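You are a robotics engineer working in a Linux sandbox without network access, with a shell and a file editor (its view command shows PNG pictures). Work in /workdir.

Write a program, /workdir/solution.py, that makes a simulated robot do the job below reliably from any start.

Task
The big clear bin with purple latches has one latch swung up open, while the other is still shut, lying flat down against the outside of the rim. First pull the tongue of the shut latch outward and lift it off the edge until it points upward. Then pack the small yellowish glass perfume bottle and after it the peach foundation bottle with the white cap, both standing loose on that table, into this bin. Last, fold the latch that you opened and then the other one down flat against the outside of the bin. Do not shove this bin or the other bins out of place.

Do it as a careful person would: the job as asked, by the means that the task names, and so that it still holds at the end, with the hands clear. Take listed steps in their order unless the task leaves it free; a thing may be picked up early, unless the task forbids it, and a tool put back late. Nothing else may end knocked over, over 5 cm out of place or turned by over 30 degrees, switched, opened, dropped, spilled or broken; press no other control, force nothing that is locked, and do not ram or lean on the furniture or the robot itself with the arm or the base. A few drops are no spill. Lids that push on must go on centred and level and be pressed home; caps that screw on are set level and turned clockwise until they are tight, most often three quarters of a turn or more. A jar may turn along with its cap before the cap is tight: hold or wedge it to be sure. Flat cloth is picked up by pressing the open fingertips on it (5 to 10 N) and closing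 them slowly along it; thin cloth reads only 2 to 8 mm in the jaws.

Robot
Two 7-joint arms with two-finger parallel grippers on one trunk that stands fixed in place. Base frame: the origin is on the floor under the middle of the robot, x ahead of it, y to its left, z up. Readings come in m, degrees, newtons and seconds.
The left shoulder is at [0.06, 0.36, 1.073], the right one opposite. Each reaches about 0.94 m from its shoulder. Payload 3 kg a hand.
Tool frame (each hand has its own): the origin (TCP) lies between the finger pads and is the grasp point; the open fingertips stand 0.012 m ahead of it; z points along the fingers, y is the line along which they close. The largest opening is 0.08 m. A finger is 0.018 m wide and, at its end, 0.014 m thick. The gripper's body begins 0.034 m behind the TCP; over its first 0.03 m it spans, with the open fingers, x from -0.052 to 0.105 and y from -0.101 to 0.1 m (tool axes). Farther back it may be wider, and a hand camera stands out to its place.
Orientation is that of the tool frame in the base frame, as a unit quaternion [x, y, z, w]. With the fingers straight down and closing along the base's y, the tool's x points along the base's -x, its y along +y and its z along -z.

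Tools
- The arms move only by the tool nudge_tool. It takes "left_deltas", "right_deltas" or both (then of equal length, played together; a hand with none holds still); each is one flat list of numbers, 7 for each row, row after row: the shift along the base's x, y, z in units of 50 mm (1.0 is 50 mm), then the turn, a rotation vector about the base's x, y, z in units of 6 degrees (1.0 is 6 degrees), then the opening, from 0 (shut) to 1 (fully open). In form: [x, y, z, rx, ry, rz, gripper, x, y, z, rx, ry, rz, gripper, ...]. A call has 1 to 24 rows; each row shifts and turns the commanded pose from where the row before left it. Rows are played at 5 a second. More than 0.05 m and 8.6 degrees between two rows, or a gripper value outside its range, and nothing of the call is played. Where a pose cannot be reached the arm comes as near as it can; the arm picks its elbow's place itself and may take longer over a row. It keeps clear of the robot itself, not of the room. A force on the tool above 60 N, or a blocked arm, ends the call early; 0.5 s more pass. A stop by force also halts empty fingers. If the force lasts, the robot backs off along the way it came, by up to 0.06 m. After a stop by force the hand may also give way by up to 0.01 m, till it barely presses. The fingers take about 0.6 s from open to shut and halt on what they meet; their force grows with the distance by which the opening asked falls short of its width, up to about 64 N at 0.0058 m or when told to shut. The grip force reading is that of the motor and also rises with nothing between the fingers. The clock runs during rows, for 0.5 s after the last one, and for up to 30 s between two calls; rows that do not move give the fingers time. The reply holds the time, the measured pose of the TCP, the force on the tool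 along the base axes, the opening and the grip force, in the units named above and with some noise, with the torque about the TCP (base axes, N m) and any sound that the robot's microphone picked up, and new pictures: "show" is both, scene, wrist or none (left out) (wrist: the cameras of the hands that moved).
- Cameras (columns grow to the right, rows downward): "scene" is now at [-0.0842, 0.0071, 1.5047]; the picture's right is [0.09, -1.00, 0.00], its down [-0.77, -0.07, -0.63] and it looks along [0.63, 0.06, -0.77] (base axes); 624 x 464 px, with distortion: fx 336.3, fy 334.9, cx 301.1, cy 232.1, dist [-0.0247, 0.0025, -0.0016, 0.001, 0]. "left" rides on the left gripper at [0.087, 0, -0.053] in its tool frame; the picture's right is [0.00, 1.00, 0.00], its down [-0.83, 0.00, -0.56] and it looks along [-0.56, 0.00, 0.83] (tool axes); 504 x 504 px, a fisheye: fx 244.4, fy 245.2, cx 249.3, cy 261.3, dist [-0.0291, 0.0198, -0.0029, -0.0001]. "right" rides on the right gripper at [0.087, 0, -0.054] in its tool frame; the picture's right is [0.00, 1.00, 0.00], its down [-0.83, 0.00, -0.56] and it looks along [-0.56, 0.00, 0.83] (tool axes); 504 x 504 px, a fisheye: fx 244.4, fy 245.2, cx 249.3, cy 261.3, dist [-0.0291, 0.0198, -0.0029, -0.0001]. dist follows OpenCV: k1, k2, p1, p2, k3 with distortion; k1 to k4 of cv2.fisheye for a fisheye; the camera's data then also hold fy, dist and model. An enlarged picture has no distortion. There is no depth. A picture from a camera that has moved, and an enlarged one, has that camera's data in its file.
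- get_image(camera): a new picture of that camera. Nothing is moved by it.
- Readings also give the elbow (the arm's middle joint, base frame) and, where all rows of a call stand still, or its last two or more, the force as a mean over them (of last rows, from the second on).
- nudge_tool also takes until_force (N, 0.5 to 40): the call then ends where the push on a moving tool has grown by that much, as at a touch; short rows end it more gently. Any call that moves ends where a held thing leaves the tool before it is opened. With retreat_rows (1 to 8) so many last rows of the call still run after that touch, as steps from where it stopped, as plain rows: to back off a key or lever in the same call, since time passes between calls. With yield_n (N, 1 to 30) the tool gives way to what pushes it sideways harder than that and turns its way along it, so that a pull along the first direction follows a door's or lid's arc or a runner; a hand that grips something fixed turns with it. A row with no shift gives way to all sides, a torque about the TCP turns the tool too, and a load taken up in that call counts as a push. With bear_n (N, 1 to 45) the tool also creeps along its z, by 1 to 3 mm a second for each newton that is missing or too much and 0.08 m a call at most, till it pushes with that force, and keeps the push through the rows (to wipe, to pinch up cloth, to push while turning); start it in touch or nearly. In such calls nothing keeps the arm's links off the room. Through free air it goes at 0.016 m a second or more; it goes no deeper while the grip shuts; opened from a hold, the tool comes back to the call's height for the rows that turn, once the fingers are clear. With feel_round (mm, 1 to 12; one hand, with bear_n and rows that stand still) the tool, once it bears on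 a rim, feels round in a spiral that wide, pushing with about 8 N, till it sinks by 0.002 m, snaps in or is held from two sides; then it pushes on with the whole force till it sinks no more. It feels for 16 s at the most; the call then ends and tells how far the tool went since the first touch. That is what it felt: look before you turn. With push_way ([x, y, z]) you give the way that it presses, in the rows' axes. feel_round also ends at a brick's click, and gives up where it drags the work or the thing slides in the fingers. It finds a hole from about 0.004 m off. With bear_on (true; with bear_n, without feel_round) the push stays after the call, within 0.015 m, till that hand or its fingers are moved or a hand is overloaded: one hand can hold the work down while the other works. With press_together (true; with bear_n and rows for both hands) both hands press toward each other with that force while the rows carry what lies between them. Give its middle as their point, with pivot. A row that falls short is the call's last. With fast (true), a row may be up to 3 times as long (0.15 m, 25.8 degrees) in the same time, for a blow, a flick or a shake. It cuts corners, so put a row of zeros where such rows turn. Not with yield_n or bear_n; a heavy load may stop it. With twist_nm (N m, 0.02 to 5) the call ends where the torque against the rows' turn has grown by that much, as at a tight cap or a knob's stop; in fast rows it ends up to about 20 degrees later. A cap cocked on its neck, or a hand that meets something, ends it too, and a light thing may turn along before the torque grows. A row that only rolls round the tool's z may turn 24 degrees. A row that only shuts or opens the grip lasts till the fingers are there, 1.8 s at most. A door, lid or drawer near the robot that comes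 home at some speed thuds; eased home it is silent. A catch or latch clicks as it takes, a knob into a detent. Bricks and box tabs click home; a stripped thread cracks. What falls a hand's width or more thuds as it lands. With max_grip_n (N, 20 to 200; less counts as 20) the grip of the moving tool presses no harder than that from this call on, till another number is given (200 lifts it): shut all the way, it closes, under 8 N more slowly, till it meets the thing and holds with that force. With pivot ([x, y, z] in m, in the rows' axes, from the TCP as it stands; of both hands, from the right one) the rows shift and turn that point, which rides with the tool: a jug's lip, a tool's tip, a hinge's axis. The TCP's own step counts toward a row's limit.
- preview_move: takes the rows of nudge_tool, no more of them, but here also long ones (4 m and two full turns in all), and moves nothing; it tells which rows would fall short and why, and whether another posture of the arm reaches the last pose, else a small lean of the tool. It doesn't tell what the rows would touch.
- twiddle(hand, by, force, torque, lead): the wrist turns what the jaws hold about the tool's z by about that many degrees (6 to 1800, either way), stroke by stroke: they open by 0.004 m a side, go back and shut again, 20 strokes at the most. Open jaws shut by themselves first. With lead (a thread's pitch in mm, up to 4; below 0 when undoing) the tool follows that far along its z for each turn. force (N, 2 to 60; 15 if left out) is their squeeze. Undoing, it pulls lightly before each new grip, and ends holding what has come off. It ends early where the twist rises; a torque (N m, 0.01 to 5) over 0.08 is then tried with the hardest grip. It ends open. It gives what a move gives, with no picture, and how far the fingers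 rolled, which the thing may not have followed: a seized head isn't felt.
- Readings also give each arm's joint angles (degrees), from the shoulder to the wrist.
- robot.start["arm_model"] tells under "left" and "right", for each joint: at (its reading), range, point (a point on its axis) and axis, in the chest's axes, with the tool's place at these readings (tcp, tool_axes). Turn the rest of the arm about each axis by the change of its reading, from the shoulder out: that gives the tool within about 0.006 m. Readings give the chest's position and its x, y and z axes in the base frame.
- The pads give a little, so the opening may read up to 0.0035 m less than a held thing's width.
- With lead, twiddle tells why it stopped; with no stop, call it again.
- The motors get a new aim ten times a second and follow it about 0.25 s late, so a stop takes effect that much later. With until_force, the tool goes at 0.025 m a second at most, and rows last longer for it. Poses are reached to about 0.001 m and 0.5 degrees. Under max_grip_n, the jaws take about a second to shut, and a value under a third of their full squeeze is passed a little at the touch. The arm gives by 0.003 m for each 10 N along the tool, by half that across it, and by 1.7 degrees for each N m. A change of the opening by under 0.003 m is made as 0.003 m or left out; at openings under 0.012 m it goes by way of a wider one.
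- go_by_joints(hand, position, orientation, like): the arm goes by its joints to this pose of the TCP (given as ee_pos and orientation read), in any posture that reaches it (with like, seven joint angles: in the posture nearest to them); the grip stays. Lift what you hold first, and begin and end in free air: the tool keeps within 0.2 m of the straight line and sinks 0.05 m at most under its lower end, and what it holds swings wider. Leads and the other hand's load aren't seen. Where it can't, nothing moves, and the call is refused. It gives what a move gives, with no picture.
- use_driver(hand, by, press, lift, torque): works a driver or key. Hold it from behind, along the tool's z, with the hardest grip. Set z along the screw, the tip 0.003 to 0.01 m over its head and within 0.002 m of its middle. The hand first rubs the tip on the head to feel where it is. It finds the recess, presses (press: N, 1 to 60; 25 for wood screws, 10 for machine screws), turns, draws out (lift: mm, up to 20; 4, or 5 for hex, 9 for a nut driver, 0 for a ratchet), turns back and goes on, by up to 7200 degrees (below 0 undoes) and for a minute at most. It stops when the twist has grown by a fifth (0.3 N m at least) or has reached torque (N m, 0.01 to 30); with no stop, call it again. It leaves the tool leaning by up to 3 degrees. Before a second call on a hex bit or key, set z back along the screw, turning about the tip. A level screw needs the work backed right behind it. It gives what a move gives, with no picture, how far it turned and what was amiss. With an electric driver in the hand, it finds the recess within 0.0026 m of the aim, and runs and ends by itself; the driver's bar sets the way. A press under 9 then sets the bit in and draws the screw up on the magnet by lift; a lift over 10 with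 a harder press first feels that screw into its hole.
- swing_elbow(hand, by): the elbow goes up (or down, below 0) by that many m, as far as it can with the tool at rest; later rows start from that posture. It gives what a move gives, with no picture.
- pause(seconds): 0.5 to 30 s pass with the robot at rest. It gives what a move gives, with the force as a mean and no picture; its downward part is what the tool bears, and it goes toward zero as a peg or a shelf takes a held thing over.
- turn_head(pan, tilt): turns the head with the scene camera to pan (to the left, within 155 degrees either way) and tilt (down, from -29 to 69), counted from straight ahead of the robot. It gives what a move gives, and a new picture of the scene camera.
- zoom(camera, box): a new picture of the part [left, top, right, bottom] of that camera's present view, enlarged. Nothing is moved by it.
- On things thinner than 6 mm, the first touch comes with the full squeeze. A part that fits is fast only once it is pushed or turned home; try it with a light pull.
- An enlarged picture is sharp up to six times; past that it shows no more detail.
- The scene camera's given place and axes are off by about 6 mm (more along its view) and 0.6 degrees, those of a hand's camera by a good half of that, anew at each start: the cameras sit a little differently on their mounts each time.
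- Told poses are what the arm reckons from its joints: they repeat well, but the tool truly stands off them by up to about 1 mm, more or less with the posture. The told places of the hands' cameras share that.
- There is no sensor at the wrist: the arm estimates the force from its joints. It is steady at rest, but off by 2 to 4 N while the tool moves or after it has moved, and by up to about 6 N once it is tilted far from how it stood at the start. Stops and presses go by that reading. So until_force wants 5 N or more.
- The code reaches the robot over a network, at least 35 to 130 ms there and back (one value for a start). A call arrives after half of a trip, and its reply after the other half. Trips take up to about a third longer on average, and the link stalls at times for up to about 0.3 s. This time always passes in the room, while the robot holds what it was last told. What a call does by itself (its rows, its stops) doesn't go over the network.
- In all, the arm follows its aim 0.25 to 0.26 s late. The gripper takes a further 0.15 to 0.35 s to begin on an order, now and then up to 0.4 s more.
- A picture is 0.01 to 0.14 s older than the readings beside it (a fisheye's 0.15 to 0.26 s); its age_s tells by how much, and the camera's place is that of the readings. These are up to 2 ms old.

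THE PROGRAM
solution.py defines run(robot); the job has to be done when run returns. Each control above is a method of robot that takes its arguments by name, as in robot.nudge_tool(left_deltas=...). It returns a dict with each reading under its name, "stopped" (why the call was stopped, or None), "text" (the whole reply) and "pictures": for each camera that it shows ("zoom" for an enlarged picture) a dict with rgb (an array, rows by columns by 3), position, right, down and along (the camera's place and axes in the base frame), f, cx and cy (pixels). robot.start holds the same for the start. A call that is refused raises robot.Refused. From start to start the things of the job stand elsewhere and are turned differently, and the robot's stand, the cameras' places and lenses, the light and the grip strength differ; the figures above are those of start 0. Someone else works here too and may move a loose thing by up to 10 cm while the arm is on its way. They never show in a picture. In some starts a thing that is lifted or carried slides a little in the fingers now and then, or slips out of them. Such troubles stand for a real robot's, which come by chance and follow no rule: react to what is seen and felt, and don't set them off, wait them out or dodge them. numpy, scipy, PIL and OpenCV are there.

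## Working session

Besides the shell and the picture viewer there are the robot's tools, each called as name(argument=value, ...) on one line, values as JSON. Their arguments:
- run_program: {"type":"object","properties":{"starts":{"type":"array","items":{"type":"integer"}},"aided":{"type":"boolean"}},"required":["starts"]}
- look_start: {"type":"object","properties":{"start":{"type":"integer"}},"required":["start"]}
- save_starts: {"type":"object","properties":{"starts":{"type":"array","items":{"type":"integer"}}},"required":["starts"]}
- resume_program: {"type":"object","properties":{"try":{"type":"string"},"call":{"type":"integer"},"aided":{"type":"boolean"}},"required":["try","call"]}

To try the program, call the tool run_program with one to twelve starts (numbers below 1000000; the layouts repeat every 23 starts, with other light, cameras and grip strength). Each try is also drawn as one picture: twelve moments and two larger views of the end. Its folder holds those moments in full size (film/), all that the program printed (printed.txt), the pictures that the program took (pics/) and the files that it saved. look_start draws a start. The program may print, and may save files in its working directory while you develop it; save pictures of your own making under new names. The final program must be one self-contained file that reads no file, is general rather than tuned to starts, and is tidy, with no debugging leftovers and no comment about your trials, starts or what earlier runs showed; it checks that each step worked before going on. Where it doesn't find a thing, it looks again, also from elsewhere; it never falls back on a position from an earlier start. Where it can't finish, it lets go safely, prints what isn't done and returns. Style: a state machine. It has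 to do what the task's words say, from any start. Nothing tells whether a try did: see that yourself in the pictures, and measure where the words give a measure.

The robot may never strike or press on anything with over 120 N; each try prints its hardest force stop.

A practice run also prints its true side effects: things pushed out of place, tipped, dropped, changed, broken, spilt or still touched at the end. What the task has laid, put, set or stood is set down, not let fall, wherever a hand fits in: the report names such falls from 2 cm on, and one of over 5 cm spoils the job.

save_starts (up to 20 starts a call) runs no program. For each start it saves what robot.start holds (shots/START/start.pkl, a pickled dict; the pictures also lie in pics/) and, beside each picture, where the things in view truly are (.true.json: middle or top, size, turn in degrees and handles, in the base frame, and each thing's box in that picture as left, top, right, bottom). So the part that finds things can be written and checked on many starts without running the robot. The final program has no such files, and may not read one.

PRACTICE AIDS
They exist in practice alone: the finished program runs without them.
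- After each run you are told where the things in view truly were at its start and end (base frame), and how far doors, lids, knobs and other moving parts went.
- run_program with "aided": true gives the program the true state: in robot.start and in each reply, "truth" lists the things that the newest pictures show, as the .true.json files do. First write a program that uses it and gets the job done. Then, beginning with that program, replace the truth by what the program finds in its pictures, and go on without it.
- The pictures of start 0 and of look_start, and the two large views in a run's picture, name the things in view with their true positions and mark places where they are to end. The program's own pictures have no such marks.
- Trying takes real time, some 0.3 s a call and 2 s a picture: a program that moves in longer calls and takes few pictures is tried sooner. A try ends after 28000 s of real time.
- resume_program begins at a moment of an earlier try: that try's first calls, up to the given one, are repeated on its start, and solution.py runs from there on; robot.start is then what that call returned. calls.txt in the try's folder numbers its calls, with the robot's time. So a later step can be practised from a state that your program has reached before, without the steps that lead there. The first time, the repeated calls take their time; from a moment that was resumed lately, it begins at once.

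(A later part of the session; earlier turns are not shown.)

```bash
cd /workdir && sed -n 1,330p src/j_job.py
```

```text
# ---------------------------------------------------------------- the job

class State(Enum):
    FIND_BIN = auto()
    PULL_TONGUE = auto()
    LIFT_TONGUE = auto()
    FIND_CARTONS = auto()
    SURVEY_TABLE = auto()
    PICK = auto()
    RAKE = auto()
    PULL_OUT = auto()
    SET_ASIDE = auto()
    STOW = auto()
    CHECK_PACKED = auto()
    FOLD_LATCH = auto()
    PRESS_HOME = auto()
    DONE = auto()
    GIVEN_UP = auto()


AFTER_TROUBLE = {
    State.FIND_BIN: State.FIND_BIN,
    State.PULL_TONGUE: State.FIND_BIN,
    State.LIFT_TONGUE: State.FIND_BIN,
    State.FIND_CARTONS: State.FIND_BIN,
    State.SURVEY_TABLE: State.SURVEY_TABLE,
    State.PICK: State.SURVEY_TABLE,
    State.RAKE: State.SURVEY_TABLE,
    State.PULL_OUT: State.SURVEY_TABLE,
    State.SET_ASIDE: State.SURVEY_TABLE,
    State.STOW: State.FIND_BIN,
    State.CHECK_PACKED: State.SURVEY_TABLE,
    State.FOLD_LATCH: State.FIND_BIN,
    State.PRESS_HOME: State.FIND_BIN,
}
MOST_TROUBLES = {State.PICK: 15, State.RAKE: 6, State.SET_ASIDE: 10, State.STOW: 10, State.FOLD_LATCH: 5}   # else 3
MOST_STATES = 160

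# Views of a latch from well above: how far outside the bin, and how far short of the latch.
HIGH_VIEWS = (0.19, 0.1), (0.11, -0.03), (-0.08, 0.05)
# Close views of it: dip and swing.
CALIBRATION_VIEWS = (90, 40), (85, 10), (60, -10), (55, 30), (30, 20), (30, -25)
QUICK_VIEWS = (90, 40), (75, 20), (65, -5)

# A latch's angles.
SHUT_ANGLE = 5.5         # under this it is in its catch
HANGING_ANGLE = 25       # under this it hangs before its catch
OPEN_ANGLE = 168

# Where the end of the outer finger's pad goes: mm outward and upward from the hinge.
# To hook the tongue, each with the hand's dip:
HOOK_IN = (14, -41, 55), (-13, -41, 55), (-13, -38.5, 66)
# To lift it, each under the angle that it brings the tongue to:
SWEEP_UP = {-90: (-12.5, -41), 15: (-12, -35), 30: (-2.5, -33), 57: (4, -27), 90: (8, -17), 120: (7, -8),
            144: (8, 8), 165: (5, 14), 180: (0, 17)}
SWEEP_DIP = 55
# To fold it:
SWEEP_DOWN = (-24, 10), (-2, 10), (6, 6), (12, 2), (14, -5), (12.5, -10), (11, -15), (10, -26)
FOLD_OPENING = 0.034
# To press it home, and to back the bin's other end meanwhile:
PRESS_FROM = 16, -23
BACK_FROM = 7, -11
PRESS_DIP = 70
PRESS_TRAVELS = 0.034, 0.041, 0.044    # of each hand, attempt by attempt; the arms give by most of it

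# Heights of the empty hand over the table.
TRAVEL_HEIGHT = 0.30
HOVER_HEIGHT = 0.24

SURE = 0.33              # least score at which a bottle counts as seen


class Job:
    def __init__(self, robot):
        self.robot = robot
        self.arms = [Arm(robot, side) for side in ('left', 'right')]
        self.lookout_height = min(arm.rest[0][2] for arm in self.arms) - 0.08
        self.bin = None
        self.table = None
        self.bin_spots = []
        self.loose = {}          # bottles by kind
        self.packed = {}
        self.unseen_in_bin = {}  # bottles that left the fingers over the bin and have not been seen since
        self.blocked = []        # poses at which a hand met something on its way to a bottle
        self.doubted = []        # places at which a glance did not find a bottle again
        self.misses = []         # places at which a close look did not find the bottle to pack next
        self.tried_spots = []    # at which that bottle has been set aside
        self.move = None         # of the bottle in the hand
        self.opened = False
        self.folded = 0
        self.troubles = Counter()

    # ------------------------------------------------------------ the state machine

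    def run(self):
        state = State.FIND_BIN
        for _ in range(MOST_STATES):
            if state in (State.DONE, State.GIVEN_UP):
                break
            try:
                state = getattr(self, state.name.lower())()
            except Exception as trouble:
                print(f'{state.name}: {trouble}')
                self.troubles[state] += 1
                self.withdraw()
                state = AFTER_TROUBLE[state] if self.troubles[state] < MOST_TROUBLES.get(state, 3) else State.GIVEN_UP
        self.withdraw()
        print('Done.' if state is State.DONE else 'Not done: ' + '; '.join(self.left_to_do()) + '.')

    def left_to_do(self):
        return (([] if self.opened else ['open the shut latch'])
                + [f'pack the {kind.name}' for kind in self.to_pack()]
                + ['fold the latch that was shut', 'fold the other latch'][self.folded:])

    def to_pack(self):
        return [kind for kind in (PERFUME, FOUNDATION) if kind not in self.packed]

    def next_step(self):
        if not self.to_pack():
            return State.FOLD_LATCH if self.folded < 2 else State.DONE
        angle = self.bin.latch(0).angle
        if self.opened and angle > OPEN_ANGLE:
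            return State.FIND_CARTONS
        return State.PULL_TONGUE if angle < SHUT_ANGLE else State.LIFT_TONGUE

    def make_safe(self):
        """Set a bottle that is still held down on the nearest free place of the table."""
        if self.move is None:
            return
        grip = self.move.grip
        arm, planner = grip.arm, self.planner(grip.kind)
        spots = sorted(planner.free_spots(), key=lambda spot: np.linalg.norm(spot - arm.aim[0]))
        targets = (target for spot in spots for target, _ in planner.set_downs(grip, spot))
        try:
            self.set_down(next(targets, self.move.grasp))
        except (Trouble, self.robot.Refused) as trouble:
            print(f'setting the bottle down: {trouble}')
        if self.move:
            arm.follow([lifted(arm.aim, -0.35)], step=0.005, until_force=6)
            self.let_go()

    def withdraw(self):
        self.make_safe()
        for arm in self.arms:
            try:
                self.park(arm)
            except (Trouble, self.robot.Refused) as trouble:
                print(f'withdrawing: {trouble}')

    # ------------------------------------------------------------ getting about and looking

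    def over_table(self, height):
        return self.bin.centre[2] + height

    def travel_height(self):
        return self.over_table(TRAVEL_HEIGHT) if self.bin else self.lookout_height

    def park(self, arm):
        if np.linalg.norm(arm.aim[0] - arm.rest[0]) < 0.05:
            return
        arrived = arm.follow(arm.route(arm.rest, self.travel_height()))
        if not arrived and arm.pose[0][2] < self.travel_height() - 0.02:
            raise arm.stoppage()
        if not arrived or arm.is_tangled():
            arm.untangle()

    def use(self, arm):
        """Get the other arm out of this one's way."""
        for other in self.arms:
            if other is not arm:
                self.park(other)
        return arm

    def best_arm(self, pose):
        return self.use(max(self.arms, key=lambda arm: arm.spare_reach(pose)))

    def pictures_from(self, arm, poses):
        """Pictures from those of the poses that the arm gets to."""
        pictures = []
        for pose in poses:
            way = [pose] if pictures else arm.route(pose, self.travel_height())
            if arm.can_follow(way):
                arm.go(way[0], step=0.03)
                arm.opening = MAX_OPENING
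                arm.arrive(*way)
                pictures.append(arm.look())
        return pictures

    def look_at(self, arm, target, distance, slope, swings):
        pictures = self.pictures_from(arm, [arm.view_of(target, distance, slope, swing) for swing in swings])
        if len(pictures) < 2:
            raise Trouble(f'the {arm.side} hand gets no view of {np.round(target, 2)}')
        return [self.table.view(picture) for picture in pictures]

    def measure(self, arm, latch):
        """Look at a latch closely. A hand's first look also calibrates its camera."""
        calibrate = arm.mount is None
        views = CALIBRATION_VIEWS if calibrate else QUICK_VIEWS
        pictures = self.pictures_from(arm, [arm.leaned(latch.view(*view), latch.hinge) for view in views])
        mount = np.zeros(6) if calibrate else arm.mount
        latch, arm.mount = measure_latch(pictures, latch, 0.008 if self.bin else 0.2, mount, calibrate)
        return latch

    def remeasure(self, arm, index):
        self.bin.latches[index] = self.measure(arm, self.bin.latch(index))
        return self.bin.latch(index)

    def planner(self, *kinds):
        """A planner that keeps clear of all bottles but those of the given kinds."""
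        others = [bottle for bottle in (*self.loose.values(), *self.packed.values()) if bottle.kind not in kinds]
        return Planner(self.arms, self.bin, self.table, self.bin_spots, others, self.blocked, self.tried_spots)

    # ------------------------------------------------------------ finding things

    def expected_latches(self):
        """The two latches roughly: as last measured, or else where the first pictures show them."""
        if self.bin:
            return self.bin.latches
        return self.sight_latches([Picture(data) for data in self.robot.start['pictures'].values()])

    def search_latches(self):
        """The two latches roughly, from a sweep of each hand's camera."""
        pictures = []
        for arm in self.arms:
            over = level(arm.shoulder) + self.lookout_height * UP
            poses = [(over + 0.5 * way, hand_down(way)) for way in heading([-35, 0, 35])]
            pictures += self.pictures_from(self.use(arm), poses)
        return self.sight_latches(pictures)

    def sight_latches(self, far_pictures):
        """Pictures from afar may leave the latches' height open. Settle it before a hand comes near them."""
        pictures = []
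        for guess in reversed(find_latch_pair(far_pictures)):
            over = level(guess.hinge) + self.lookout_height * UP
            poses = [(over + out * guess.out - short * guess.ahead, guess.hand(90)) for out, short in HIGH_VIEWS]
            arm = self.best_arm(poses[0])
            pictures += self.pictures_from(arm, map(arm.drawn_in, poses))
        return find_latch_pair(pictures)

    def measure_bin(self, guesses):
        if not guesses:
            raise Trouble('no bin with two purple latches is in view')
        latches = []
        for guess in guesses:
            if self.bin:
                guess = replace(guess, hinge=level(guess.hinge) + self.over_table(HINGE_HEIGHT) * UP)
            latches.append(self.measure(self.best_arm(guess.view(45, 0)), guess))
        latches = min(([first, second] for first in latches[0].readings() for second in latches[1].readings()),
                      key=lambda both: abs(both[0].hinge[2] - both[1].hinge[2]) > 0.008)
        apart = latches[1].hinge - latches[0].hinge
        if abs(np.linalg.norm(apart) - HINGE_SPAN) > 0.012 or abs(apart[2]) > 0.008:
            raise Trouble('the purple things are not the latches of the big bin')
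        if self.bin:
            return Bin(sorted(latches, key=lambda latch: -latch.out @ self.bin.latches[0].out))
        return Bin(sorted(latches, key=lambda latch: latch.angle))

    def find_bin(self):
        try:
            self.bin = self.measure_bin(self.expected_latches())
        except Trouble as trouble:
            print(f'Searching for the bin, since {trouble}.')
            self.bin = self.measure_bin(self.search_latches())
        self.table = self.table or TableMap(self.bin.centre - 0.42 * self.bin.axes[:, 1])
        return self.next_step()

    def find_cartons(self):
        """Look for level places in the bin. Those seen before still count if a bottle now hides them."""
        latch = self.bin.latch(0)
        over = self.bin.centre + (RIM_HEIGHT + 0.1) * UP
        arm = self.best_arm((over, hand_down(latch.ahead)))
        for shifts in ((-0.06, 0.06), (-0.1, 0, 0.1)):
            poses = [arm.drawn_in((over + shift * latch.out, hand_down(latch.ahead))) for shift in shifts]
            pictures = self.pictures_from(arm, poses)
            spots = find_cartons(pictures, self.bin.centre, self.bin.axes) if len(pictures) > 1 else []
            if len(spots) >= len(self.bin_spots):
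                self.bin_spots = spots
            if len(self.bin_spots) > 2:
                break
        if not self.bin_spots:
            raise Trouble('no level place for the bottles is seen in the bin')
        return State.CHECK_PACKED if self.to_pack()[0] in self.unseen_in_bin else State.SURVEY_TABLE

    def survey_table(self):
        """Find the loose bottles and the bare table: beside the shut latch first, then all round the bin."""
        self.loose = {}
        latch = self.bin.latch(0)
        everywhere = grid(self.table.around, 0.9, 0.005).reshape(-1, 3)
        everywhere = everywhere[cdist(everywhere, [arm.shoulder for arm in self.arms]).min(1) < 1.0]
        everywhere = everywhere[count_near(everywhere, self.misses, 0.08) < 2]
        for out, ahead in ((0.27, 0), (0.1, -0.15), (0.5, -0.15), (0.75, 0), (-0.19, -0.3), (-0.55, 0)):
            target = latch.at(out, -HINGE_HEIGHT) + ahead * latch.ahead
            try:
                arm = self.best_arm((target + 0.2 * latch.out, hand_down(latch.ahead)))
                views = self.look_at(arm, target, 0.55, 36, (-30, 0, 30))
            except Trouble:
                continue
            for view in views:
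                self.table.add(view)
            on_table = (self.table.at(self.table.room(), everywhere) > -0.08) & ~self.bin.covers(everywhere, -0.015)
            for kind in self.to_pack():
                if kind not in self.loose and on_table.any():
                    bottle, sure = find_bottle(views, kind, everywhere[on_table])
                    if sure > SURE:
                        self.loose[kind] = bottle
                        self.unseen_in_bin.pop(kind, None)
            if len(self.loose) == len(self.to_pack()):
                break
        kind = self.to_pack()[0]
        if kind in self.loose:
            return State.PICK
        if not self.is_in_bin(kind):
            if kind not in self.unseen_in_bin:
                raise Trouble(f'the {kind.name} is nowhere in view')
            print(f'The {kind.name} left the fingers over the bin and is not on the table, but is not seen clearly.')
            self.packed[kind] = self.unseen_in_bin[kind]
        return self.next_step()

    def is_in_bin(self, kind):
        """Look into the bin for a bottle, and note it as packed if it is there."""
        near = np.mean([self.bin.centre, *self.bin_spots], axis=0)
        arm = self.best_arm((near, hand_down(self.bin.axes[:, 0])))
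        places = grid(self.bin.centre, 0.23, 0.005).reshape(-1, 3)
        places = places[self.bin.covers(places, -0.02)]
        heights = self.bin_spots[0][2] - self.bin.centre[2], 0.005, 0.035, 0.075
        for distance, slope in ((0.3, 32), (0.33, 15)):
            views = self.look_at(arm, level(near) + self.over_table(0.08) * UP, distance, slope, (-35, 0, 35))
            bottle, sure = max((find_bottle(views, kind, places + height * UP, on_table=False) for height in heights),
                               key=lambda found: found[1])
```

```bash
cd /workdir && sed -n 330,640p src/j_job.py
```

```text
                               key=lambda found: found[1])
            if sure > SURE:
                self.packed[kind] = bottle
                return True
        return False

    # ------------------------------------------------------------ the latches

    def opening_arm(self):
        return self.best_arm(self.bin.latch(0).view(45, 0))

    def come_down_to(self, arm, pose):
        """Bring the hand down beside a latch, feeling for anything in the way."""
        above = raised(pose, self.over_table(HOVER_HEIGHT))
        arm.opening = MAX_OPENING
        arm.arrive(*arm.route(above, above[0][2]))
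        arm.arrive(pose, step=0.005, until_force=12)

    def pull_tongue(self):
        """Lever the tongue out of its catch, the way a bottle opener works.

        The back of the outer pad hooks the tongue's end, and the hand tilts till its palm bears on the hinge.
        So the catch's force stays within the hand, and the bin is not dragged along when the hand rolls outward.
        """
        arm = self.opening_arm()
        latch = self.remeasure(arm, 0)
        for tilt in (12, 13, 14):
            outside, behind, hooked = (latch.finger_at(*step) for step in HOOK_IN)
            clamped = swung(hooked, latch.tongue(TONGUE_LENGTH), np.cross(hooked[1][:, 2], latch.ahead), tilt)
            pulled, eased = (swung(pose, latch.hinge, np.cross(latch.out, UP), 20) for pose in (clamped, hooked))
            self.come_down_to(arm, outside)
            try:
                arm.go(behind, hooked, step=0.004, swing=3, settle=1)
                arm.go(clamped, swing=1, settle=2)
                arm.go(pulled, eased, swing=2)
            finally:
                arm.follow([latch.finger_at(-6, *HOOK_IN[0][1:]), outside], step=0.004, swing=3)
            latch = self.remeasure(arm, 0)
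            if latch.angle >= SHUT_ANGLE:
                return State.LIFT_TONGUE
        raise Trouble('the tongue does not come out of its catch')

    def lift_tongue(self):
        """Swing the loose tongue up with one finger."""
        arm = self.opening_arm()
        latch = self.bin.latch(0)
        for _ in range(3):
            first = max(angle for angle in SWEEP_UP if angle < latch.angle - 20)
            path = [latch.finger_at(*point, SWEEP_DIP) for angle, point in SWEEP_UP.items() if angle >= first]
            self.come_down_to(arm, shifted(path[0], 0.035 * latch.out))
            arm.go(*path, step=0.004, settle=1)
            arm.go(shifted(arm.aim, 0.03 * latch.out), step=0.01)
            latch = self.remeasure(arm, 0)
            if latch.angle > OPEN_ANGLE:
                self.opened = True
                return self.next_step()
        raise Trouble(f'the latch only opened to {latch.angle:.0f} degrees')

    def latch_to_fold(self):
        """The latch whose turn it is, measured anew, and the arm that saw it."""
        latch = self.bin.latch(self.folded)
        arm = self.best_arm((latch.hinge, latch.hand(90)))
        return self.remeasure(arm, self.folded), arm

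    def note_folded(self, latch):
        if latch.angle >= SHUT_ANGLE:
            raise Trouble(f'the latch still stands off by {latch.angle:.0f} degrees')
        self.folded += 1
        return self.next_step()

    def fold_latch(self):
        latch, arm = self.latch_to_fold()
        if latch.angle >= SHUT_ANGLE:
            self.fold_down(arm, latch)
            latch, _ = self.latch_to_fold()
        return State.PRESS_HOME if SHUT_ANGLE <= latch.angle < HANGING_ANGLE else self.note_folded(latch)

    def fold_down(self, arm, latch):
        """Push the tongue out and down with one finger, then squeeze it home against the wall."""
        for along in (0, 0.015, 0.03):
            at = latch.nearer(along)
            above = at.finger_at(SWEEP_DOWN[0][0], 45, 90, FOLD_OPENING)
            path = [at.finger_at(*point, 90, FOLD_OPENING) for point in SWEEP_DOWN]
            if arm.reaches(above, *path, raised(path[-1], above[0][2])):
                break
        arm.opening = FOLD_OPENING
        arm.arrive(*arm.route(above, above[0][2]))
        arm.arrive(path[0], step=0.012)
        arm.go(*path[1:], step=0.004, settle=1)
        for opening in (0.027, 0.021, 0.015, 0):
            arm.jaws(opening, max_grip_n=55)
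        arm.jaws(FOLD_OPENING)
        arm.go(raised(arm.aim, above[0][2]), step=0.02)

    def press_home(self):
        """Where the catch is too stiff for the jaws, one arm pushes the tongue and the other backs the bin."""
        latch = self.bin.latch(self.folded)
        other_end = Latch(latch.at(-HINGE_SPAN, 0), -latch.out, 0.0)
        presser, backer = self.arms if latch.out[1] > 0 else self.arms[::-1]
        poses = {backer: self.push_pose(backer, other_end, BACK_FROM, (0.064, 0.09)),
                 presser: self.push_pose(presser, latch, PRESS_FROM, (0.03,))}
        self.use(backer)
        for arm, pose in poses.items():
            self.come_down_to(arm, pose)
        outward = PRESS_TRAVELS[self.troubles[State.PRESS_HOME]] * latch.out
        shift_together(self.robot, {presser: -outward, backer: outward})
        shift_together(self.robot, {presser: outward, backer: -outward})
        for arm in self.arms:
            arm.arrive(raised(arm.aim, self.over_table(HOVER_HEIGHT)), step=0.02)
        return self.note_folded(self.latch_to_fold()[0])

    @staticmethod
    def push_pose(arm, latch, point, alongs):
        """A pose from which to push on an end of the bin, leaned no more than the arm's reach calls for."""
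        for lean, along in product((0, 12, 24, 34), alongs):
            at = latch.nearer(along)
            pose = swung(at.finger_at(*point, PRESS_DIP), at.at(0, point[1] * MM), np.cross(at.ahead, UP), lean)
            if arm.reaches(pose):
                return pose
        raise Trouble(f'the {arm.side} hand does not reach its end of the bin')

    # ------------------------------------------------------------ the bottles

    def pick(self):
        """Take the next bottle; or the other one, to set it aside, if it may be what is in the way."""
        kind = self.to_pack()[0]
        bottle = self.look_closely(kind)
        move = self.choose_move(bottle, pack=True)
        for other in list(self.loose.values()):
            if move is None and other.kind is not kind and self.hinders(other, bottle):
                bottle = self.look_closely(other.kind)
                move = self.choose_move(bottle, pack=False)
        if move is None:
            return State.PULL_OUT if self.loose[kind].standing else State.RAKE

        arm = self.use(move.grip.arm)
        arm.opening = move.grip.opening
        self.approach(arm, lifted(move.grasp, APPROACH))
        self.confirm_place(arm, bottle)
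        self.feel_to(arm, move.grasp)
        arm.jaws(0, max_grip_n=35)
        self.move = move
        self.carry([lifted(arm.aim, 0.02)], step=0.008)
        return State.STOW if self.bin.covers(move.result.middle) else State.SET_ASIDE

    def hinders(self, other, bottle):
        return (np.linalg.norm(other.middle - bottle.middle) < 0.15
                or any(self.planner(bottle.kind, other.kind).moves(bottle))
                or not self.planner(bottle.kind).strokes(bottle))

    def look_closely(self, kind):
        near = level(self.loose[kind].middle) + self.over_table(0) * UP
        arm = self.best_arm((near + 0.2 * self.bin.latch(0).out, hand_down(self.bin.axes[:, 0])))
        for distance, slope, swings in ((0.31, 38, (-35, 0, 35)), (0.34, 25, (50, 15, -15, -50))):
            views = self.look_at(arm, near + 0.04 * UP, distance, slope, swings)
            for view in views:
                self.table.add(view)
            bottle, sure = find_bottle(views, kind, grid(near, 0.15, 0.005).reshape(-1, 3))
            if sure > SURE:
                self.loose[kind] = bottle
                return bottle
        self.misses.append(near)
        raise Trouble(f'the {kind.name} is not where it was seen')

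    def choose_move(self, bottle, pack):
        """The best move that the robot says it can make, or None."""
        planner = self.planner(bottle.kind)
        for move in islice(planner.moves(bottle, pack), 90):
            arm = self.use(move.grip.arm)
            way = [*self.way_to(arm, lifted(move.grasp, APPROACH)), move.grasp]
            if arm.can_follow(way):
                if arm.can_follow([*way, *planner.carry(move.grip, move.grasp, move.target), move.target]):
                    return move
        return None

    def way_to(self, arm, pose):
        return arm.route(pose, self.over_table(HOVER_HEIGHT + 0.02))

    def approach(self, arm, pose):
        arm.go(*self.way_to(arm, pose)[:-1])
        self.feel_to(arm, pose, step=0.025)

    def feel_to(self, arm, pose, step=0.005):
        if not arm.follow([pose], step=step, settle=2, until_force=9):
            self.blocked.append(arm.pose)
            raise arm.stoppage()

    def begin_stroke(self, opening):
        """Choose a stroke for the next bottle, and bring the hand to its entry."""
        kind = self.to_pack()[0]
        for stroke in self.planner(kind).strokes(self.loose[kind])[:30]:
            arm, end = self.use(stroke.arm), shifted(stroke.start, stroke.draw)
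            if arm.can_follow([*self.way_to(arm, stroke.entry), stroke.start, end]):
                arm.opening = opening
                self.approach(arm, stroke.entry)
                return stroke, arm
        raise Trouble(f'no hand gets at the {kind.name}')

    def end_stroke(self, stroke):
        stroke.arm.go(lifted(stroke.arm.aim, 0.04), step=0.015)
        before = self.loose[self.to_pack()[0]]
        if np.linalg.norm(self.look_closely(before.kind).middle - before.middle) < 0.003:
            self.blocked.append(stroke.entry)
            raise Trouble(f'the {before.kind.name} does not come along')
        return State.PICK

    def rake(self):
        """Draw a lying bottle that no hand can take out into the open."""
        stroke, arm = self.begin_stroke(0.0)
        arm.follow([raised(stroke.start, stroke.entry[0][2])], step=0.004, until_force=6)
        if not arm.follow([lifted(arm.aim, stroke.start[0][2] - arm.aim[0][2])], step=0.003, until_force=5):
            arm.follow([lifted(arm.aim, -0.002)])
        arm.follow([shifted(arm.aim, stroke.draw)], step=0.004, until_force=25)
        return self.end_stroke(stroke)

    def pull_out(self):
        """Slide a bottle that stands under the bin's rim out into the open."""
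        stroke, arm = self.begin_stroke(BOTTLE_OPENING)
        arm.follow([stroke.start], step=0.004, settle=2, until_force=7)
        arm.jaws(0, max_grip_n=20)
        arm.follow([shifted(arm.aim, stroke.draw)], step=0.004, until_force=15)
        arm.jaws(arm.width + 0.008)
        arm.jaws(BOTTLE_OPENING)
        return self.end_stroke(stroke)

    def confirm_place(self, arm, bottle):
        """Glance at the bottle from over it; not twice, if a closer look has shown it to be where it was."""
        if any(np.linalg.norm(bottle.middle - place) < 0.006 for place in self.doubted):
            return
        view = self.table.view(arm.look())
        near = grid(level(bottle.middle) + self.over_table(0) * UP, 0.045, 0.003).reshape(-1, 3)
        seen, sure = find_bottle([view], bottle.kind, near, standing=[bottle.standing])
        if sure < 0.15 or np.linalg.norm(np.cross(seen.middle - bottle.middle, bottle.axis)) > 0.01:
            self.doubted.append(bottle.middle)
            raise Trouble(f'the {bottle.kind.name} seems to have moved')

    def check_held(self):
        """Tell by the jaws whether the bottle is still in them, once they have had the time to close."""
        grip = self.move.grip
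        arm, kind = grip.arm, grip.kind
        if 'left the tool' in (arm.reply['stopped'] or ''):
            arm.jaws(0)
        if abs(arm.width - 2 * kind.radius) > 0.012:
            self.let_go()
            raise Trouble(f'the {kind.name} is not in the fingers')

    def carry(self, poses, step=0.025, **options):
        arm = self.move.grip.arm
        self.check_held()
        arrived = arm.follow(poses, step=step, swing=6, settle=2, **options)
        arm.aim, stoppage = arm.pose, arm.stoppage()
        self.check_held()
        if not arrived:
            raise stoppage

    def set_down(self, pose):
        """Carry the held bottle to a pose and lower it till it rests, which takes two touches at one height."""
        grip = self.move.grip
        arm, last = grip.arm, np.inf
        *across, above = self.planner(grip.kind).carry(grip, arm.aim, pose)
        self.carry(across)
        self.carry([above], until_force=15)
        for _ in range(5):
            touched = not arm.follow([lifted(pose, -0.02)], step=0.003, until_force=5)
            self.check_held()
            if not touched:
                raise Trouble('there is nothing under the bottle')
            if last - arm.pose[0][2] < 0.002:
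                break
            last = arm.pose[0][2]
        if last > pose[0][2] + SLIDE:
            raise Trouble('something is in the way of the bottle')
        self.let_go()

    def let_go(self):
        move, self.move = self.move, None
        arm, kind = move.grip.arm, move.grip.kind
        if self.bin.covers(arm.pose[0], 0.02):
            self.unseen_in_bin[kind] = Bottle(kind, level(arm.pose[0]) + self.bin_spots[0][2] * UP, UP)
        arm.jaws(arm.width + 0.008)
        arm.jaws(move.grip.opening)
        arm.follow([arm.drawn_in(lifted(arm.aim, 0.04))], step=0.015)

    def set_aside(self):
        bottle = self.move.result
        self.set_down(self.move.target)
        self.loose[bottle.kind] = bottle
        self.tried_spots.append(bottle.middle)
        return State.PICK

    def stow(self):
        kind = self.move.grip.kind
        self.set_down(self.move.target)
        del self.loose[kind]
        self.misses, self.tried_spots = [], []
        return State.CHECK_PACKED

    def check_packed(self):
        return self.next_step() if self.is_in_bin(self.to_pack()[0]) else State.SURVEY_TABLE


def run(robot):
    Job(robot).run()
```

```bash
cd /workdir && cat dbg.py standwall.py resume.py resume2.py drop.py t_mc.py tr.sh ed.py lint.py; ls runs | tail -30
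```

```text
# ---- development tracing
import pickle, time as _time
np.set_printoptions(precision=3, suppress=True, linewidth=200)
_LOG = []; _STATES = []
def _trace():
    def wrap(name):
        f = getattr(Job, name)
        def g(self, *a, **k):
            print('==', name, 't=%.0f' % max(m.reply['t'] for m in self.arms))
            if name in ('pick', 'set_aside', 'stow', 'rake'):
                _STATES.append((name, [(l.hinge, l.out, l.angle) for l in self.bin.latches], self.table.around, self.table.bare.copy(), self.bin_spots,
                                {k.name: (b.base, b.axis) for k, b in self.loose.items()}, {k.name: (b.base, b.axis) for k, b in self.packed.items()}))
            return f(self, *a, **k)
        setattr(Job, name, g)
    for s in State:
        if hasattr(Job, s.name.lower()): wrap(s.name.lower())
    fb = find_bottle
    def find_bottle_(views, kind, places, on_table=True, standing=(True, False)):
        b, sure = fb(views, kind, places, on_table, standing)
        print('   find', kind.name[:4], len(views), None if b is None else (int(b.standing), b.middle), '%.2f' % sure, [((b.middle - t['centre']) * 1000).round(0) for t in views[-1].picture.data[0]['truth'] if kind.name in t['name'] and b is not None])
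        _LOG.append(('find', kind.name, [v.picture.data for v in views], places[[0, -1]], on_table, None if b is None else (b.base, b.axis), sure, views[0].known))
        return b, sure
    globals()['find_bottle'] = find_bottle_
    pi = Picture.__init__
    def pinit(self, data, mount=np.zeros(6)):
        pi(self, data, mount); self.data = ({k: v for k, v in data.items() if k != 'rgb'}, mount, cv2.imencode('.png', data['rgb'])[1])
    Picture.__init__ = pinit
    ti = TableView.__init__
    def tinit(self, picture, points):
        ti(self, picture, points); self.known = points[::3].astype(np.float32)
    TableView.__init__ = tinit
    def look_(self):
        r = self.robot.get_image(camera=self.side); data = dict(r['pictures'][self.side])
        data['truth'] = [t for t in r.get('truth', []) if 'bottle' in t['name'] or 'latch' in t['name'] or 'cream' in t['name']]
        data['pose'] = self.pose
        return Picture(data) if self.mount is None else Picture(data, self.mount)
    Arm.look = look_
    ml = measure_latch
    def ml_(pictures, *a):
        L, m = ml(pictures, *a); print('   latch', len(pictures), L.hinge, '%.1f' % L.angle, [(((L.hinge - t['pivot']) * 1000).round(1), t['now']) for t in pictures[-1].data[0]['truth'] if 'pivot' in t and np.linalg.norm(L.hinge - t['pivot']) < 0.1]); return L, m
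    globals()['measure_latch'] = ml_
    fp = find_latch_pair
    def fp_(P):
        r = fp(P); print('   pair', len(P), [l.hinge for l in r]); return r
    globals()['find_latch_pair'] = fp_
    fc = find_cartons
    def fc_(*a):
        r = fc(*a); print('   cartons', r); return r
    globals()['find_cartons'] = fc_
    fo = Arm.follow
    def fo_(self, poses, **k):
        r = fo(self, poses, **k)
        if not r or 'max_grip_n' in k or k.get('until_force',99)<11 or k.get('swing')==1 or 'ound' in self.reply['text']:
            t = self.reply['text']
            print('   ', self.side, r, self.pose[0], 'to', poses[-1][0], 'lean %.0f' % np.degrees(np.arccos(np.clip(-self.pose[1][2, 2], -1, 1))), 'w %.1f' % (self.width * 1000), np.array(self.reply[self.side + '_force']), 'tq %.2f g %.0f' % (np.linalg.norm(self.reply[self.side + '_ft_torque']), self.reply[self.side + '_grip_force']), str(self.reply['stopped']).replace('the force on the tool changed by as much as was asked', 'touch')[:130], t[t.find('ound') - 1:][:50].split('\n')[0] if 'ound' in t else '')
        return r
    Arm.follow = fo_
    re = Arm.untangle
    def re_(self):
        before = self.reply[self.side + '_elbow']; re(self); print('    elbow', before, self.reply[self.side + '_elbow'], self.reply[self.side + '_joint angles'], self.reply['stopped'])
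    Arm.untangle = re_
    cf = Arm.can_follow
    def cf_(self, poses):
        r = cf(self, poses)
        if not r: print('    cannot', self.side, poses[-1][0], [round(self.spare_reach(p), 3) for p in poses])
        return r
    Arm.can_follow = cf_
_trace()
import builtins
_OUT = []
def print(*a):
    line = ' '.join(map(str, a)).replace('array', '')
    _OUT.append(line)
    if not line.startswith((' ', '==')): builtins.print(line)
def run(robot):
    try: Job(robot).run()
    finally:
        pickle.dump(({k: v if k != 'pictures' else {c: {'position': p['position']} for c, p in v.items()} for k, v in robot.start.items()}, _STATES), open('states.pkl', 'wb')); pickle.dump(_LOG, open('log.pkl', 'wb')); open('trace.txt', 'w').write('\n'.join(_OUT) + '\n')

# ---- development: stand each bottle against the bin's wall first
MOST_STATES = 200
def _harness():
    def next_step(self):
        self.opened = True
        return State.FIND_CARTONS if self.to_pack() else State.DONE
    ns = Job.next_step
    Job.next_step = lambda self: State.DONE if not self.to_pack() else ns(self)
    stage = Counter(); cm = Job.choose_move; pick = Job.pick
    Job.choose_move = lambda self, b, pack: cm(self, b, pack and stage[b.kind] > 1)
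    def pick_(self):
        k = self.to_pack()[0]; L = self.bin.latch(0); stage[k] += 1
        if stage[k] == 2 and self.loose[k].standing:
            b = self.look_closely(k); rng = np.random.default_rng(int(self.arms[0].reply['t'] * 1e3))
            ax = hand_down(-L.out, 50); h = (k.height - 0.025) * UP; a = (b.base + h + 0.004 * L.out, ax)
            for _ in range(20):
                along = rng.uniform(-0.1, 0.04); arm = self.arms[rng.integers(2)]
                z = (L.at(0.003, -HINGE_HEIGHT) + along * L.ahead + h + 0.001 * UP, ax); e = shifted(a, 0.035 * L.out + 0.03 * UP); m = shifted(z, 0.05 * L.out + 0.003 * UP)
                if arm.reaches(a, z, e) and self.use(arm).can_follow([*self.way_to(arm, e), a, m, z]): break
            else: return pick(self)
            arm.opening = 0.06; self.approach(arm, e); arm.follow([a], step=0.005); arm.jaws(0, max_grip_n=25)
            arm.follow([lifted(a, 0.003), m], step=0.008); arm.follow([z], step=0.003, until_force=5); arm.jaws(0.045); arm.jaws(0.06)
            arm.follow([shifted(arm.aim, 0.05 * L.out + 0.04 * UP)], step=0.01); print('    STOOD at', round(along, 3))
        return pick(self)
    Job.pick = pick_
_harness()

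def _resume():
    def next_step(self):
        self.opened = True
        return State.FIND_CARTONS if self.to_pack() else State.DONE
    Job.next_step = next_step
    init = Job.__init__
    def init_(self, robot):
        s, states = pickle.load(open(f'/workdir/runs/{FROM}/states.pkl', 'rb'))
        robot.start.setdefault('arm_model', s['arm_model'])
        robot.start['pictures'] = {c: robot.get_image(camera=c)['pictures'][c] for c in ('scene', 'left', 'right')}
        now = dict(robot.start)
        init(self, robot)
        for arm in self.arms:
            arm.read(now); robot.start[arm.side + '_joint angles'] = s[arm.side + '_joint angles']
        self.bin = Bin([Latch(*l) for l in states[-1][1]])
    Job.__init__ = init_
_resume()

def _resume():
    init = Job.__init__
    def init_(self, robot):
        s = pickle.load(open(f'/workdir/shots/{FROM}/start.pkl', 'rb'))
        now = dict(robot.start); robot.start.update(s); init(self, robot)
        for arm in self.arms: arm.read(now); arm.aim = arm.pose; arm.opening = min(arm.width, MAX_OPENING)
        self.opened = True
        self.packed[PERFUME] = Bottle(PERFUME, np.array([0.704, 0.381, 0.793]), UP)
    Job.__init__ = init_
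    mb = Job.measure_bin
    Job.measure_bin = lambda self, g: Bin(sorted(mb(self, g).latches, key=lambda l: l.hinge[1]))
_resume()

# ---- development: let the bottles fall on the way, and push them to the bin's wall
MOST_STATES = 200
def _harness():
    ns = Job.next_step
    def next_step(self):
        self.opened = True
        return State.FIND_CARTONS if self.to_pack() else State.DONE
    Job.next_step = next_step
    stow = Job.stow
    drops = Counter(); pushed = Counter()
    def stow_(self):
        g = self.move.grip; arm = g.arm
        rng = np.random.default_rng(int(arm.reply['t'] * 1e3))
        if drops[g.kind] < 1:
            drops[g.kind] += 1
            way = [arm.aim, *self.planner(g.kind).carry(g, arm.aim, self.move.target)]
            poses = [p for e in zip(way, way[1:]) for p in poses_between(*e, 2 + int(np.linalg.norm(e[0][0] - e[1][0]) / 0.02))]
            poses = [p for p in poses if self.bin.gap(p[0]) > 0.01]
            self.carry(poses[:rng.integers(len(poses) // 3, len(poses)) + 1])
            print('    DROP at', arm.pose[0]); arm.jaws(0.07); arm.jaws(0); self.check_held()
        return stow(self)
    Job.stow = stow_
    pick = Job.pick
    def pick_(self):
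        k = self.to_pack()[0]; b = self.loose[k]; L = self.bin.latch(0)
        while not b.standing and pushed[k] < 2 and PUSH(k):
            pushed[k] += 1
            b = self.look_closely(k); out = (b.middle - L.hinge) @ L.out; foot = level(b.middle) + self.over_table(0.025) * UP
            ax = hand_down(-L.out, 28); a = (foot + (0.04 + 0.05 * abs(b.axis @ L.out)) * L.out, ax); z = (foot - (out - 0.024) * L.out, ax)
            arm = self.best_arm(z)
            if arm.can_follow([*self.way_to(arm, a), z]) and self.planner(k).is_roomy(arm, a):
                arm.opening = 0.035; self.approach(arm, a); arm.follow([z], step=0.005, until_force=6); arm.follow([shifted(arm.aim, 0.04 * L.out + 0.04 * UP)]); print('    PUSHED')
            else: pushed[k] = 2
        return pick(self)
    Job.pick = pick_
PUSH = lambda k: True
_harness()
from t_plan import *
def swing_ok(self,poses):
    return self.reaches(*poses) and all(-112<self.swing_of(p)<215 for p in poses)
Arm.can_follow=swing_ok
def play2(j,k):
    out=[]
    for _ in range(9):
        b=j.loose[k]; m=j.choose_move(b,True)
        if m is None and not b.standing:
            S=j.planner(k).strokes(b)
            if not S: return False,out+['FAIL']
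            s=S[0]; al=(s.start[0]-b.middle)@b.axis; be=-(s.start[0]-b.middle)@s.back
            out.append('RAKE%s b%.0f a%.0f g%.0f'%(s.arm.side[0],be*1000,al*1000,1000*j.planner(k).room(s.arm,s.entry)[1]))
            d=0.06 if be>0.01 else 0.015
            if abs(al)<0.01: j.loose[k]=Bottle(k,b.base+d*s.back,b.axis)
            else:
                ax=unit(b.axis+np.sign(al)*s.back*d/0.07); j.loose[k]=Bottle(k,b.middle+0.4*d*s.back-ax*k.height/2,ax)
            continue
        if m is None: return False,out+['FAIL']
        out.append(describe(j,m,[m.grasp,m.grasp]))
        if j.bin.covers(m.result.middle): return True,out
        j.loose[k]=m.result
    return False,out+['LOOP']
def one(i):
    rng=np.random.default_rng(i); s=23+i%23
    j=job_of(run_of(s),1 if s<35 and s!=28 else 0); k=(PERFUME,FOUNDATION)[i//23%2]; j.loose={}
    P=j.planner(k); L=j.bin.latch(0)
    while True:
        mid=L.at(rng.uniform(0,float(sys.argv[2])),-HINGE_HEIGHT)+rng.uniform(-0.16,0.2)*L.ahead; ax=heading(rng.uniform(0,360))
        if sys.argv[1]=='stand':
            b=Bottle(k,mid,UP); pts=mid[None]
        else:
            b=Bottle(k,mid+k.radius*UP-ax*k.height/2,ax); pts=np.array([b.base,b.base+ax*k.height])
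        near=j.bin.gap(pts)<0.05
        if (j.bin.gap(pts)>(0.02 if b.standing else -0.005)).all() and (j.table.at(j.table.room(),pts+0.04*near[:,None]*L.out)>(0.035 if b.standing else 0.01)).all(): break
    j.loose[k]=b; t=time.time(); ok,out=play2(j,k)
    return ok,len(out),'%d L%d %s out %.0f ahead %.0f ang %.0f xy %s %.0fs '%(i,s-23,k.name[:4],1000*(mid-L.hinge)@L.out,1000*(mid-L.hinge)@L.ahead,bearing(ax)-bearing(L.ahead),np.round(mid[:2],2),time.time()-t)+' | '.join(out),time.time()-t
if __name__=='__main__':
    with mp.Pool(2) as P: R=P.map(one,range(int(sys.argv[3])),1)
    print(sum(r[0] for r in R),len(R),Counter(r[1] for r in R),'rakes',sum('RAKE' in r[2] for r in R),'max time %.0f'%max(r[3] for r in R)); print('\n'.join(r[2][:230] for r in R if not r[0]))
    open('/tmp/mc.txt','w').write('\n'.join(r[2] for r in R))
#!/bin/bash
grep -v "cannot\|latch [36]\|cartons\|== find_\|== survey\|pair" runs/$1/trace.txt | sed 's/stopped in row [0-9]* ([a-z]* hand)://; s/; the commanded.*//; s/ tq .* g [0-9]*//; s/None//; s/  */ /g; s/\[ /[/g; s/the force on the tool changed by as much as was asked/touch/' | cut -c1-125
def sub(path, old, new, count=1):
    path = path if '/' in path or path in ('dbg.py',) else [f for f in __import__('glob').glob('/workdir/src/*.py') if f.split('/')[-1][0] == path][0]
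    s = open(path).read()
    assert s.count(old) >= 1, ('missing', old[:60])
    assert count is None or s.count(old) == count, ('count', s.count(old), old[:60])
    open(path, 'w').write(s.replace(old, new))
def between(path, start, end, new):
    path = [f for f in __import__('glob').glob('/workdir/src/*.py') if f.split('/')[-1][0] == path][0]
    s = open(path).read(); i = s.index(start); j = len(s) if end is None else s.index(end, i)
    open(path, 'w').write(s[:i] + new + s[j:])
import ast,re,collections
src=open('solution.py').read(); t=ast.parse(src)
loads=collections.Counter(); 
for n in ast.walk(t):
    if isinstance(n,ast.Name) and isinstance(n.ctx,ast.Load): loads[n.id]+=1
    if isinstance(n,ast.Attribute) and isinstance(n.ctx,ast.Load): loads[n.attr]+=1
for n in ast.walk(t):
    names=[]
    if isinstance(n,(ast.FunctionDef,ast.ClassDef)): names=[n.name]
    if isinstance(n,(ast.Import,ast.ImportFrom)): names=[a.asname or a.name for a in n.names]
    if isinstance(n,ast.Name) and isinstance(n.ctx,ast.Store): names=[n.id]
    if isinstance(n,ast.Attribute) and isinstance(n.ctx,ast.Store): names=[n.attr]
    for x in names:
        if not loads[x] and not x.startswith('_') and not loads[x.upper()]: print('unused',x,n.lineno)
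    if isinstance(n,ast.FunctionDef):
        L={m.id for m in ast.walk(n) if isinstance(m,ast.Name) and isinstance(m.ctx,ast.Load)}
        for x in [a.arg for a in n.args.args]+[m.id for m in ast.walk(n) if isinstance(m,ast.Name) and isinstance(m.ctx,ast.Store)]:
            if x not in L and x not in('self','_'): print('unused local',n.name,x)
for i,l in enumerate(src.split('\n'),1):
    if len(l)>120 or l!=l.rstrip(): print('long',i,len(l))
print(len(src.split('\n')),'lines')
051_start253014
051_start500043
051_start500068
052_start253014
052_start500068
053_start500068
054_start500068
055_start2302
055_start4602
055_start500068
056_start2302
057_start500068
058_start196434
058_start242281
058_start314101
058_start320423
058_start381476
058_start385492
058_start403928
058_start463626
058_start514239
058_start740846
058_start863943
058_start944491
060_start740846
061_start740846
062_start2302
062_start2307
062_start2312
062_start2320
```

```bash
cd /workdir && cat t_cap.py && cat t_plan.py
```

```text
from hz import *
import glob, multiprocessing as mp
K={k.name:k for k in (PERFUME,FOUNDATION)}
def one(f):
    out=[]
    try: L=pickle.load(open(f,'rb'))
    except Exception: return out
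    for e in L:
        if len(e)<8 or len(e[2])<2 or not e[4]: continue
        _,name,datas,ends,on_table,b,sure,known=e
        if sure>0.5 or sure<0.12 or len(out)>12: continue
        views=[]
        for d,m,png in datas:
            d=dict(d); d['rgb']=cv2.imdecode(png,1); views.append(TableView(Picture(d,m),known.astype(float)))
        T=[t for d,_,_ in datas for t in d['truth'] if name in t['name']]
        c=level(b[0])+ends[0][2]*UP
        B,sc=find_bottle(views,K[name],grid(c,0.15,0.005).reshape(-1,3))
        err=np.linalg.norm(B.middle-T[0]['centre'])*1000 if T and B else -1
        out.append((round(sc-sure,2),round(sc,2),'was',round(sure,2),'err',int(err),'tilt',B and int(round(np.degrees(np.arccos(B.axis[2])))),T and T[0].get('tilt'),name[:4],len(views),f[5:-8]))
    return out
with mp.Pool(2) as P: R=sum(P.map(one,sorted(glob.glob('runs/0[56]*/log.pkl')+glob.glob('runs/03[3-9]*/log.pkl')),1),[])
print(len(R))
for r in sorted([r for r in R if r[0]>0.08 and r[1]>0.3])[::-1][:25]: print(*r)
from hz import *
import multiprocessing as mp
def describe(j,m,way):
    g=m.grip; tilt=np.degrees(np.arcsin(m.grasp[1][2,1])); P=j.planner(g.kind); r=P.room(g.arm,m.grasp)
    return ('C!' if g.arm.is_cramped(lifted(m.grasp,APPROACH)) else '')+('T!' if g.arm.is_cramped(m.target) else '')+'%s%s a%.0f l%d r%.0f s%.0f g%.0f/%.0f h%.0f>%s'%(g.arm.side[0].upper(),'_^_'[g.points+1] if g.points else '',g.along*1000,g.lean,tilt,g.arm.swing_of(m.grasp),r[0]*1000,r[1]*1000,1000*(way[1][0][2]-j.bin.centre[2]),'bin%d'%np.argmin([np.linalg.norm(m.result.base-s) for s in j.bin_spots]) if j.bin.covers(m.result.middle) else '%.0f'%(1000*((m.result.middle-j.bin.latch(0).hinge)@j.bin.latch(0).out)))
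def play(j):
    out=[]
    for _ in range(9):
        if not j.to_pack(): return True,out
        k=j.to_pack()[0]; m=j.choose_move(j.loose[k],True)
        if m is None and k is PERFUME and np.linalg.norm(j.loose[k].middle-j.loose[FOUNDATION].middle)<0.15: k=FOUNDATION; m=j.choose_move(j.loose[k],False); out.append('OTHER')
        if m is None: return False,out+['FAIL '+k.name]
        out.append(describe(j,m,j.planner(k).carry(m.grip,m.grasp,m.target)))
        if j.bin.covers(m.result.middle): j.packed[k]=m.result; del j.loose[k]
        else: j.loose[k]=m.result
    return False,out
Job.use=lambda self,arm:arm
def one(s):
    j=job_of(run_of(s),1 if s<35 and s!=28 else 0); t=time.time(); ok,out=play(j); return '%d %.1fs '%(s-23,time.time()-t)+' | '.join(out)
if __name__=='__main__':
    with mp.Pool(2) as P: print('\n'.join(P.map(one,range(23,46))))
```

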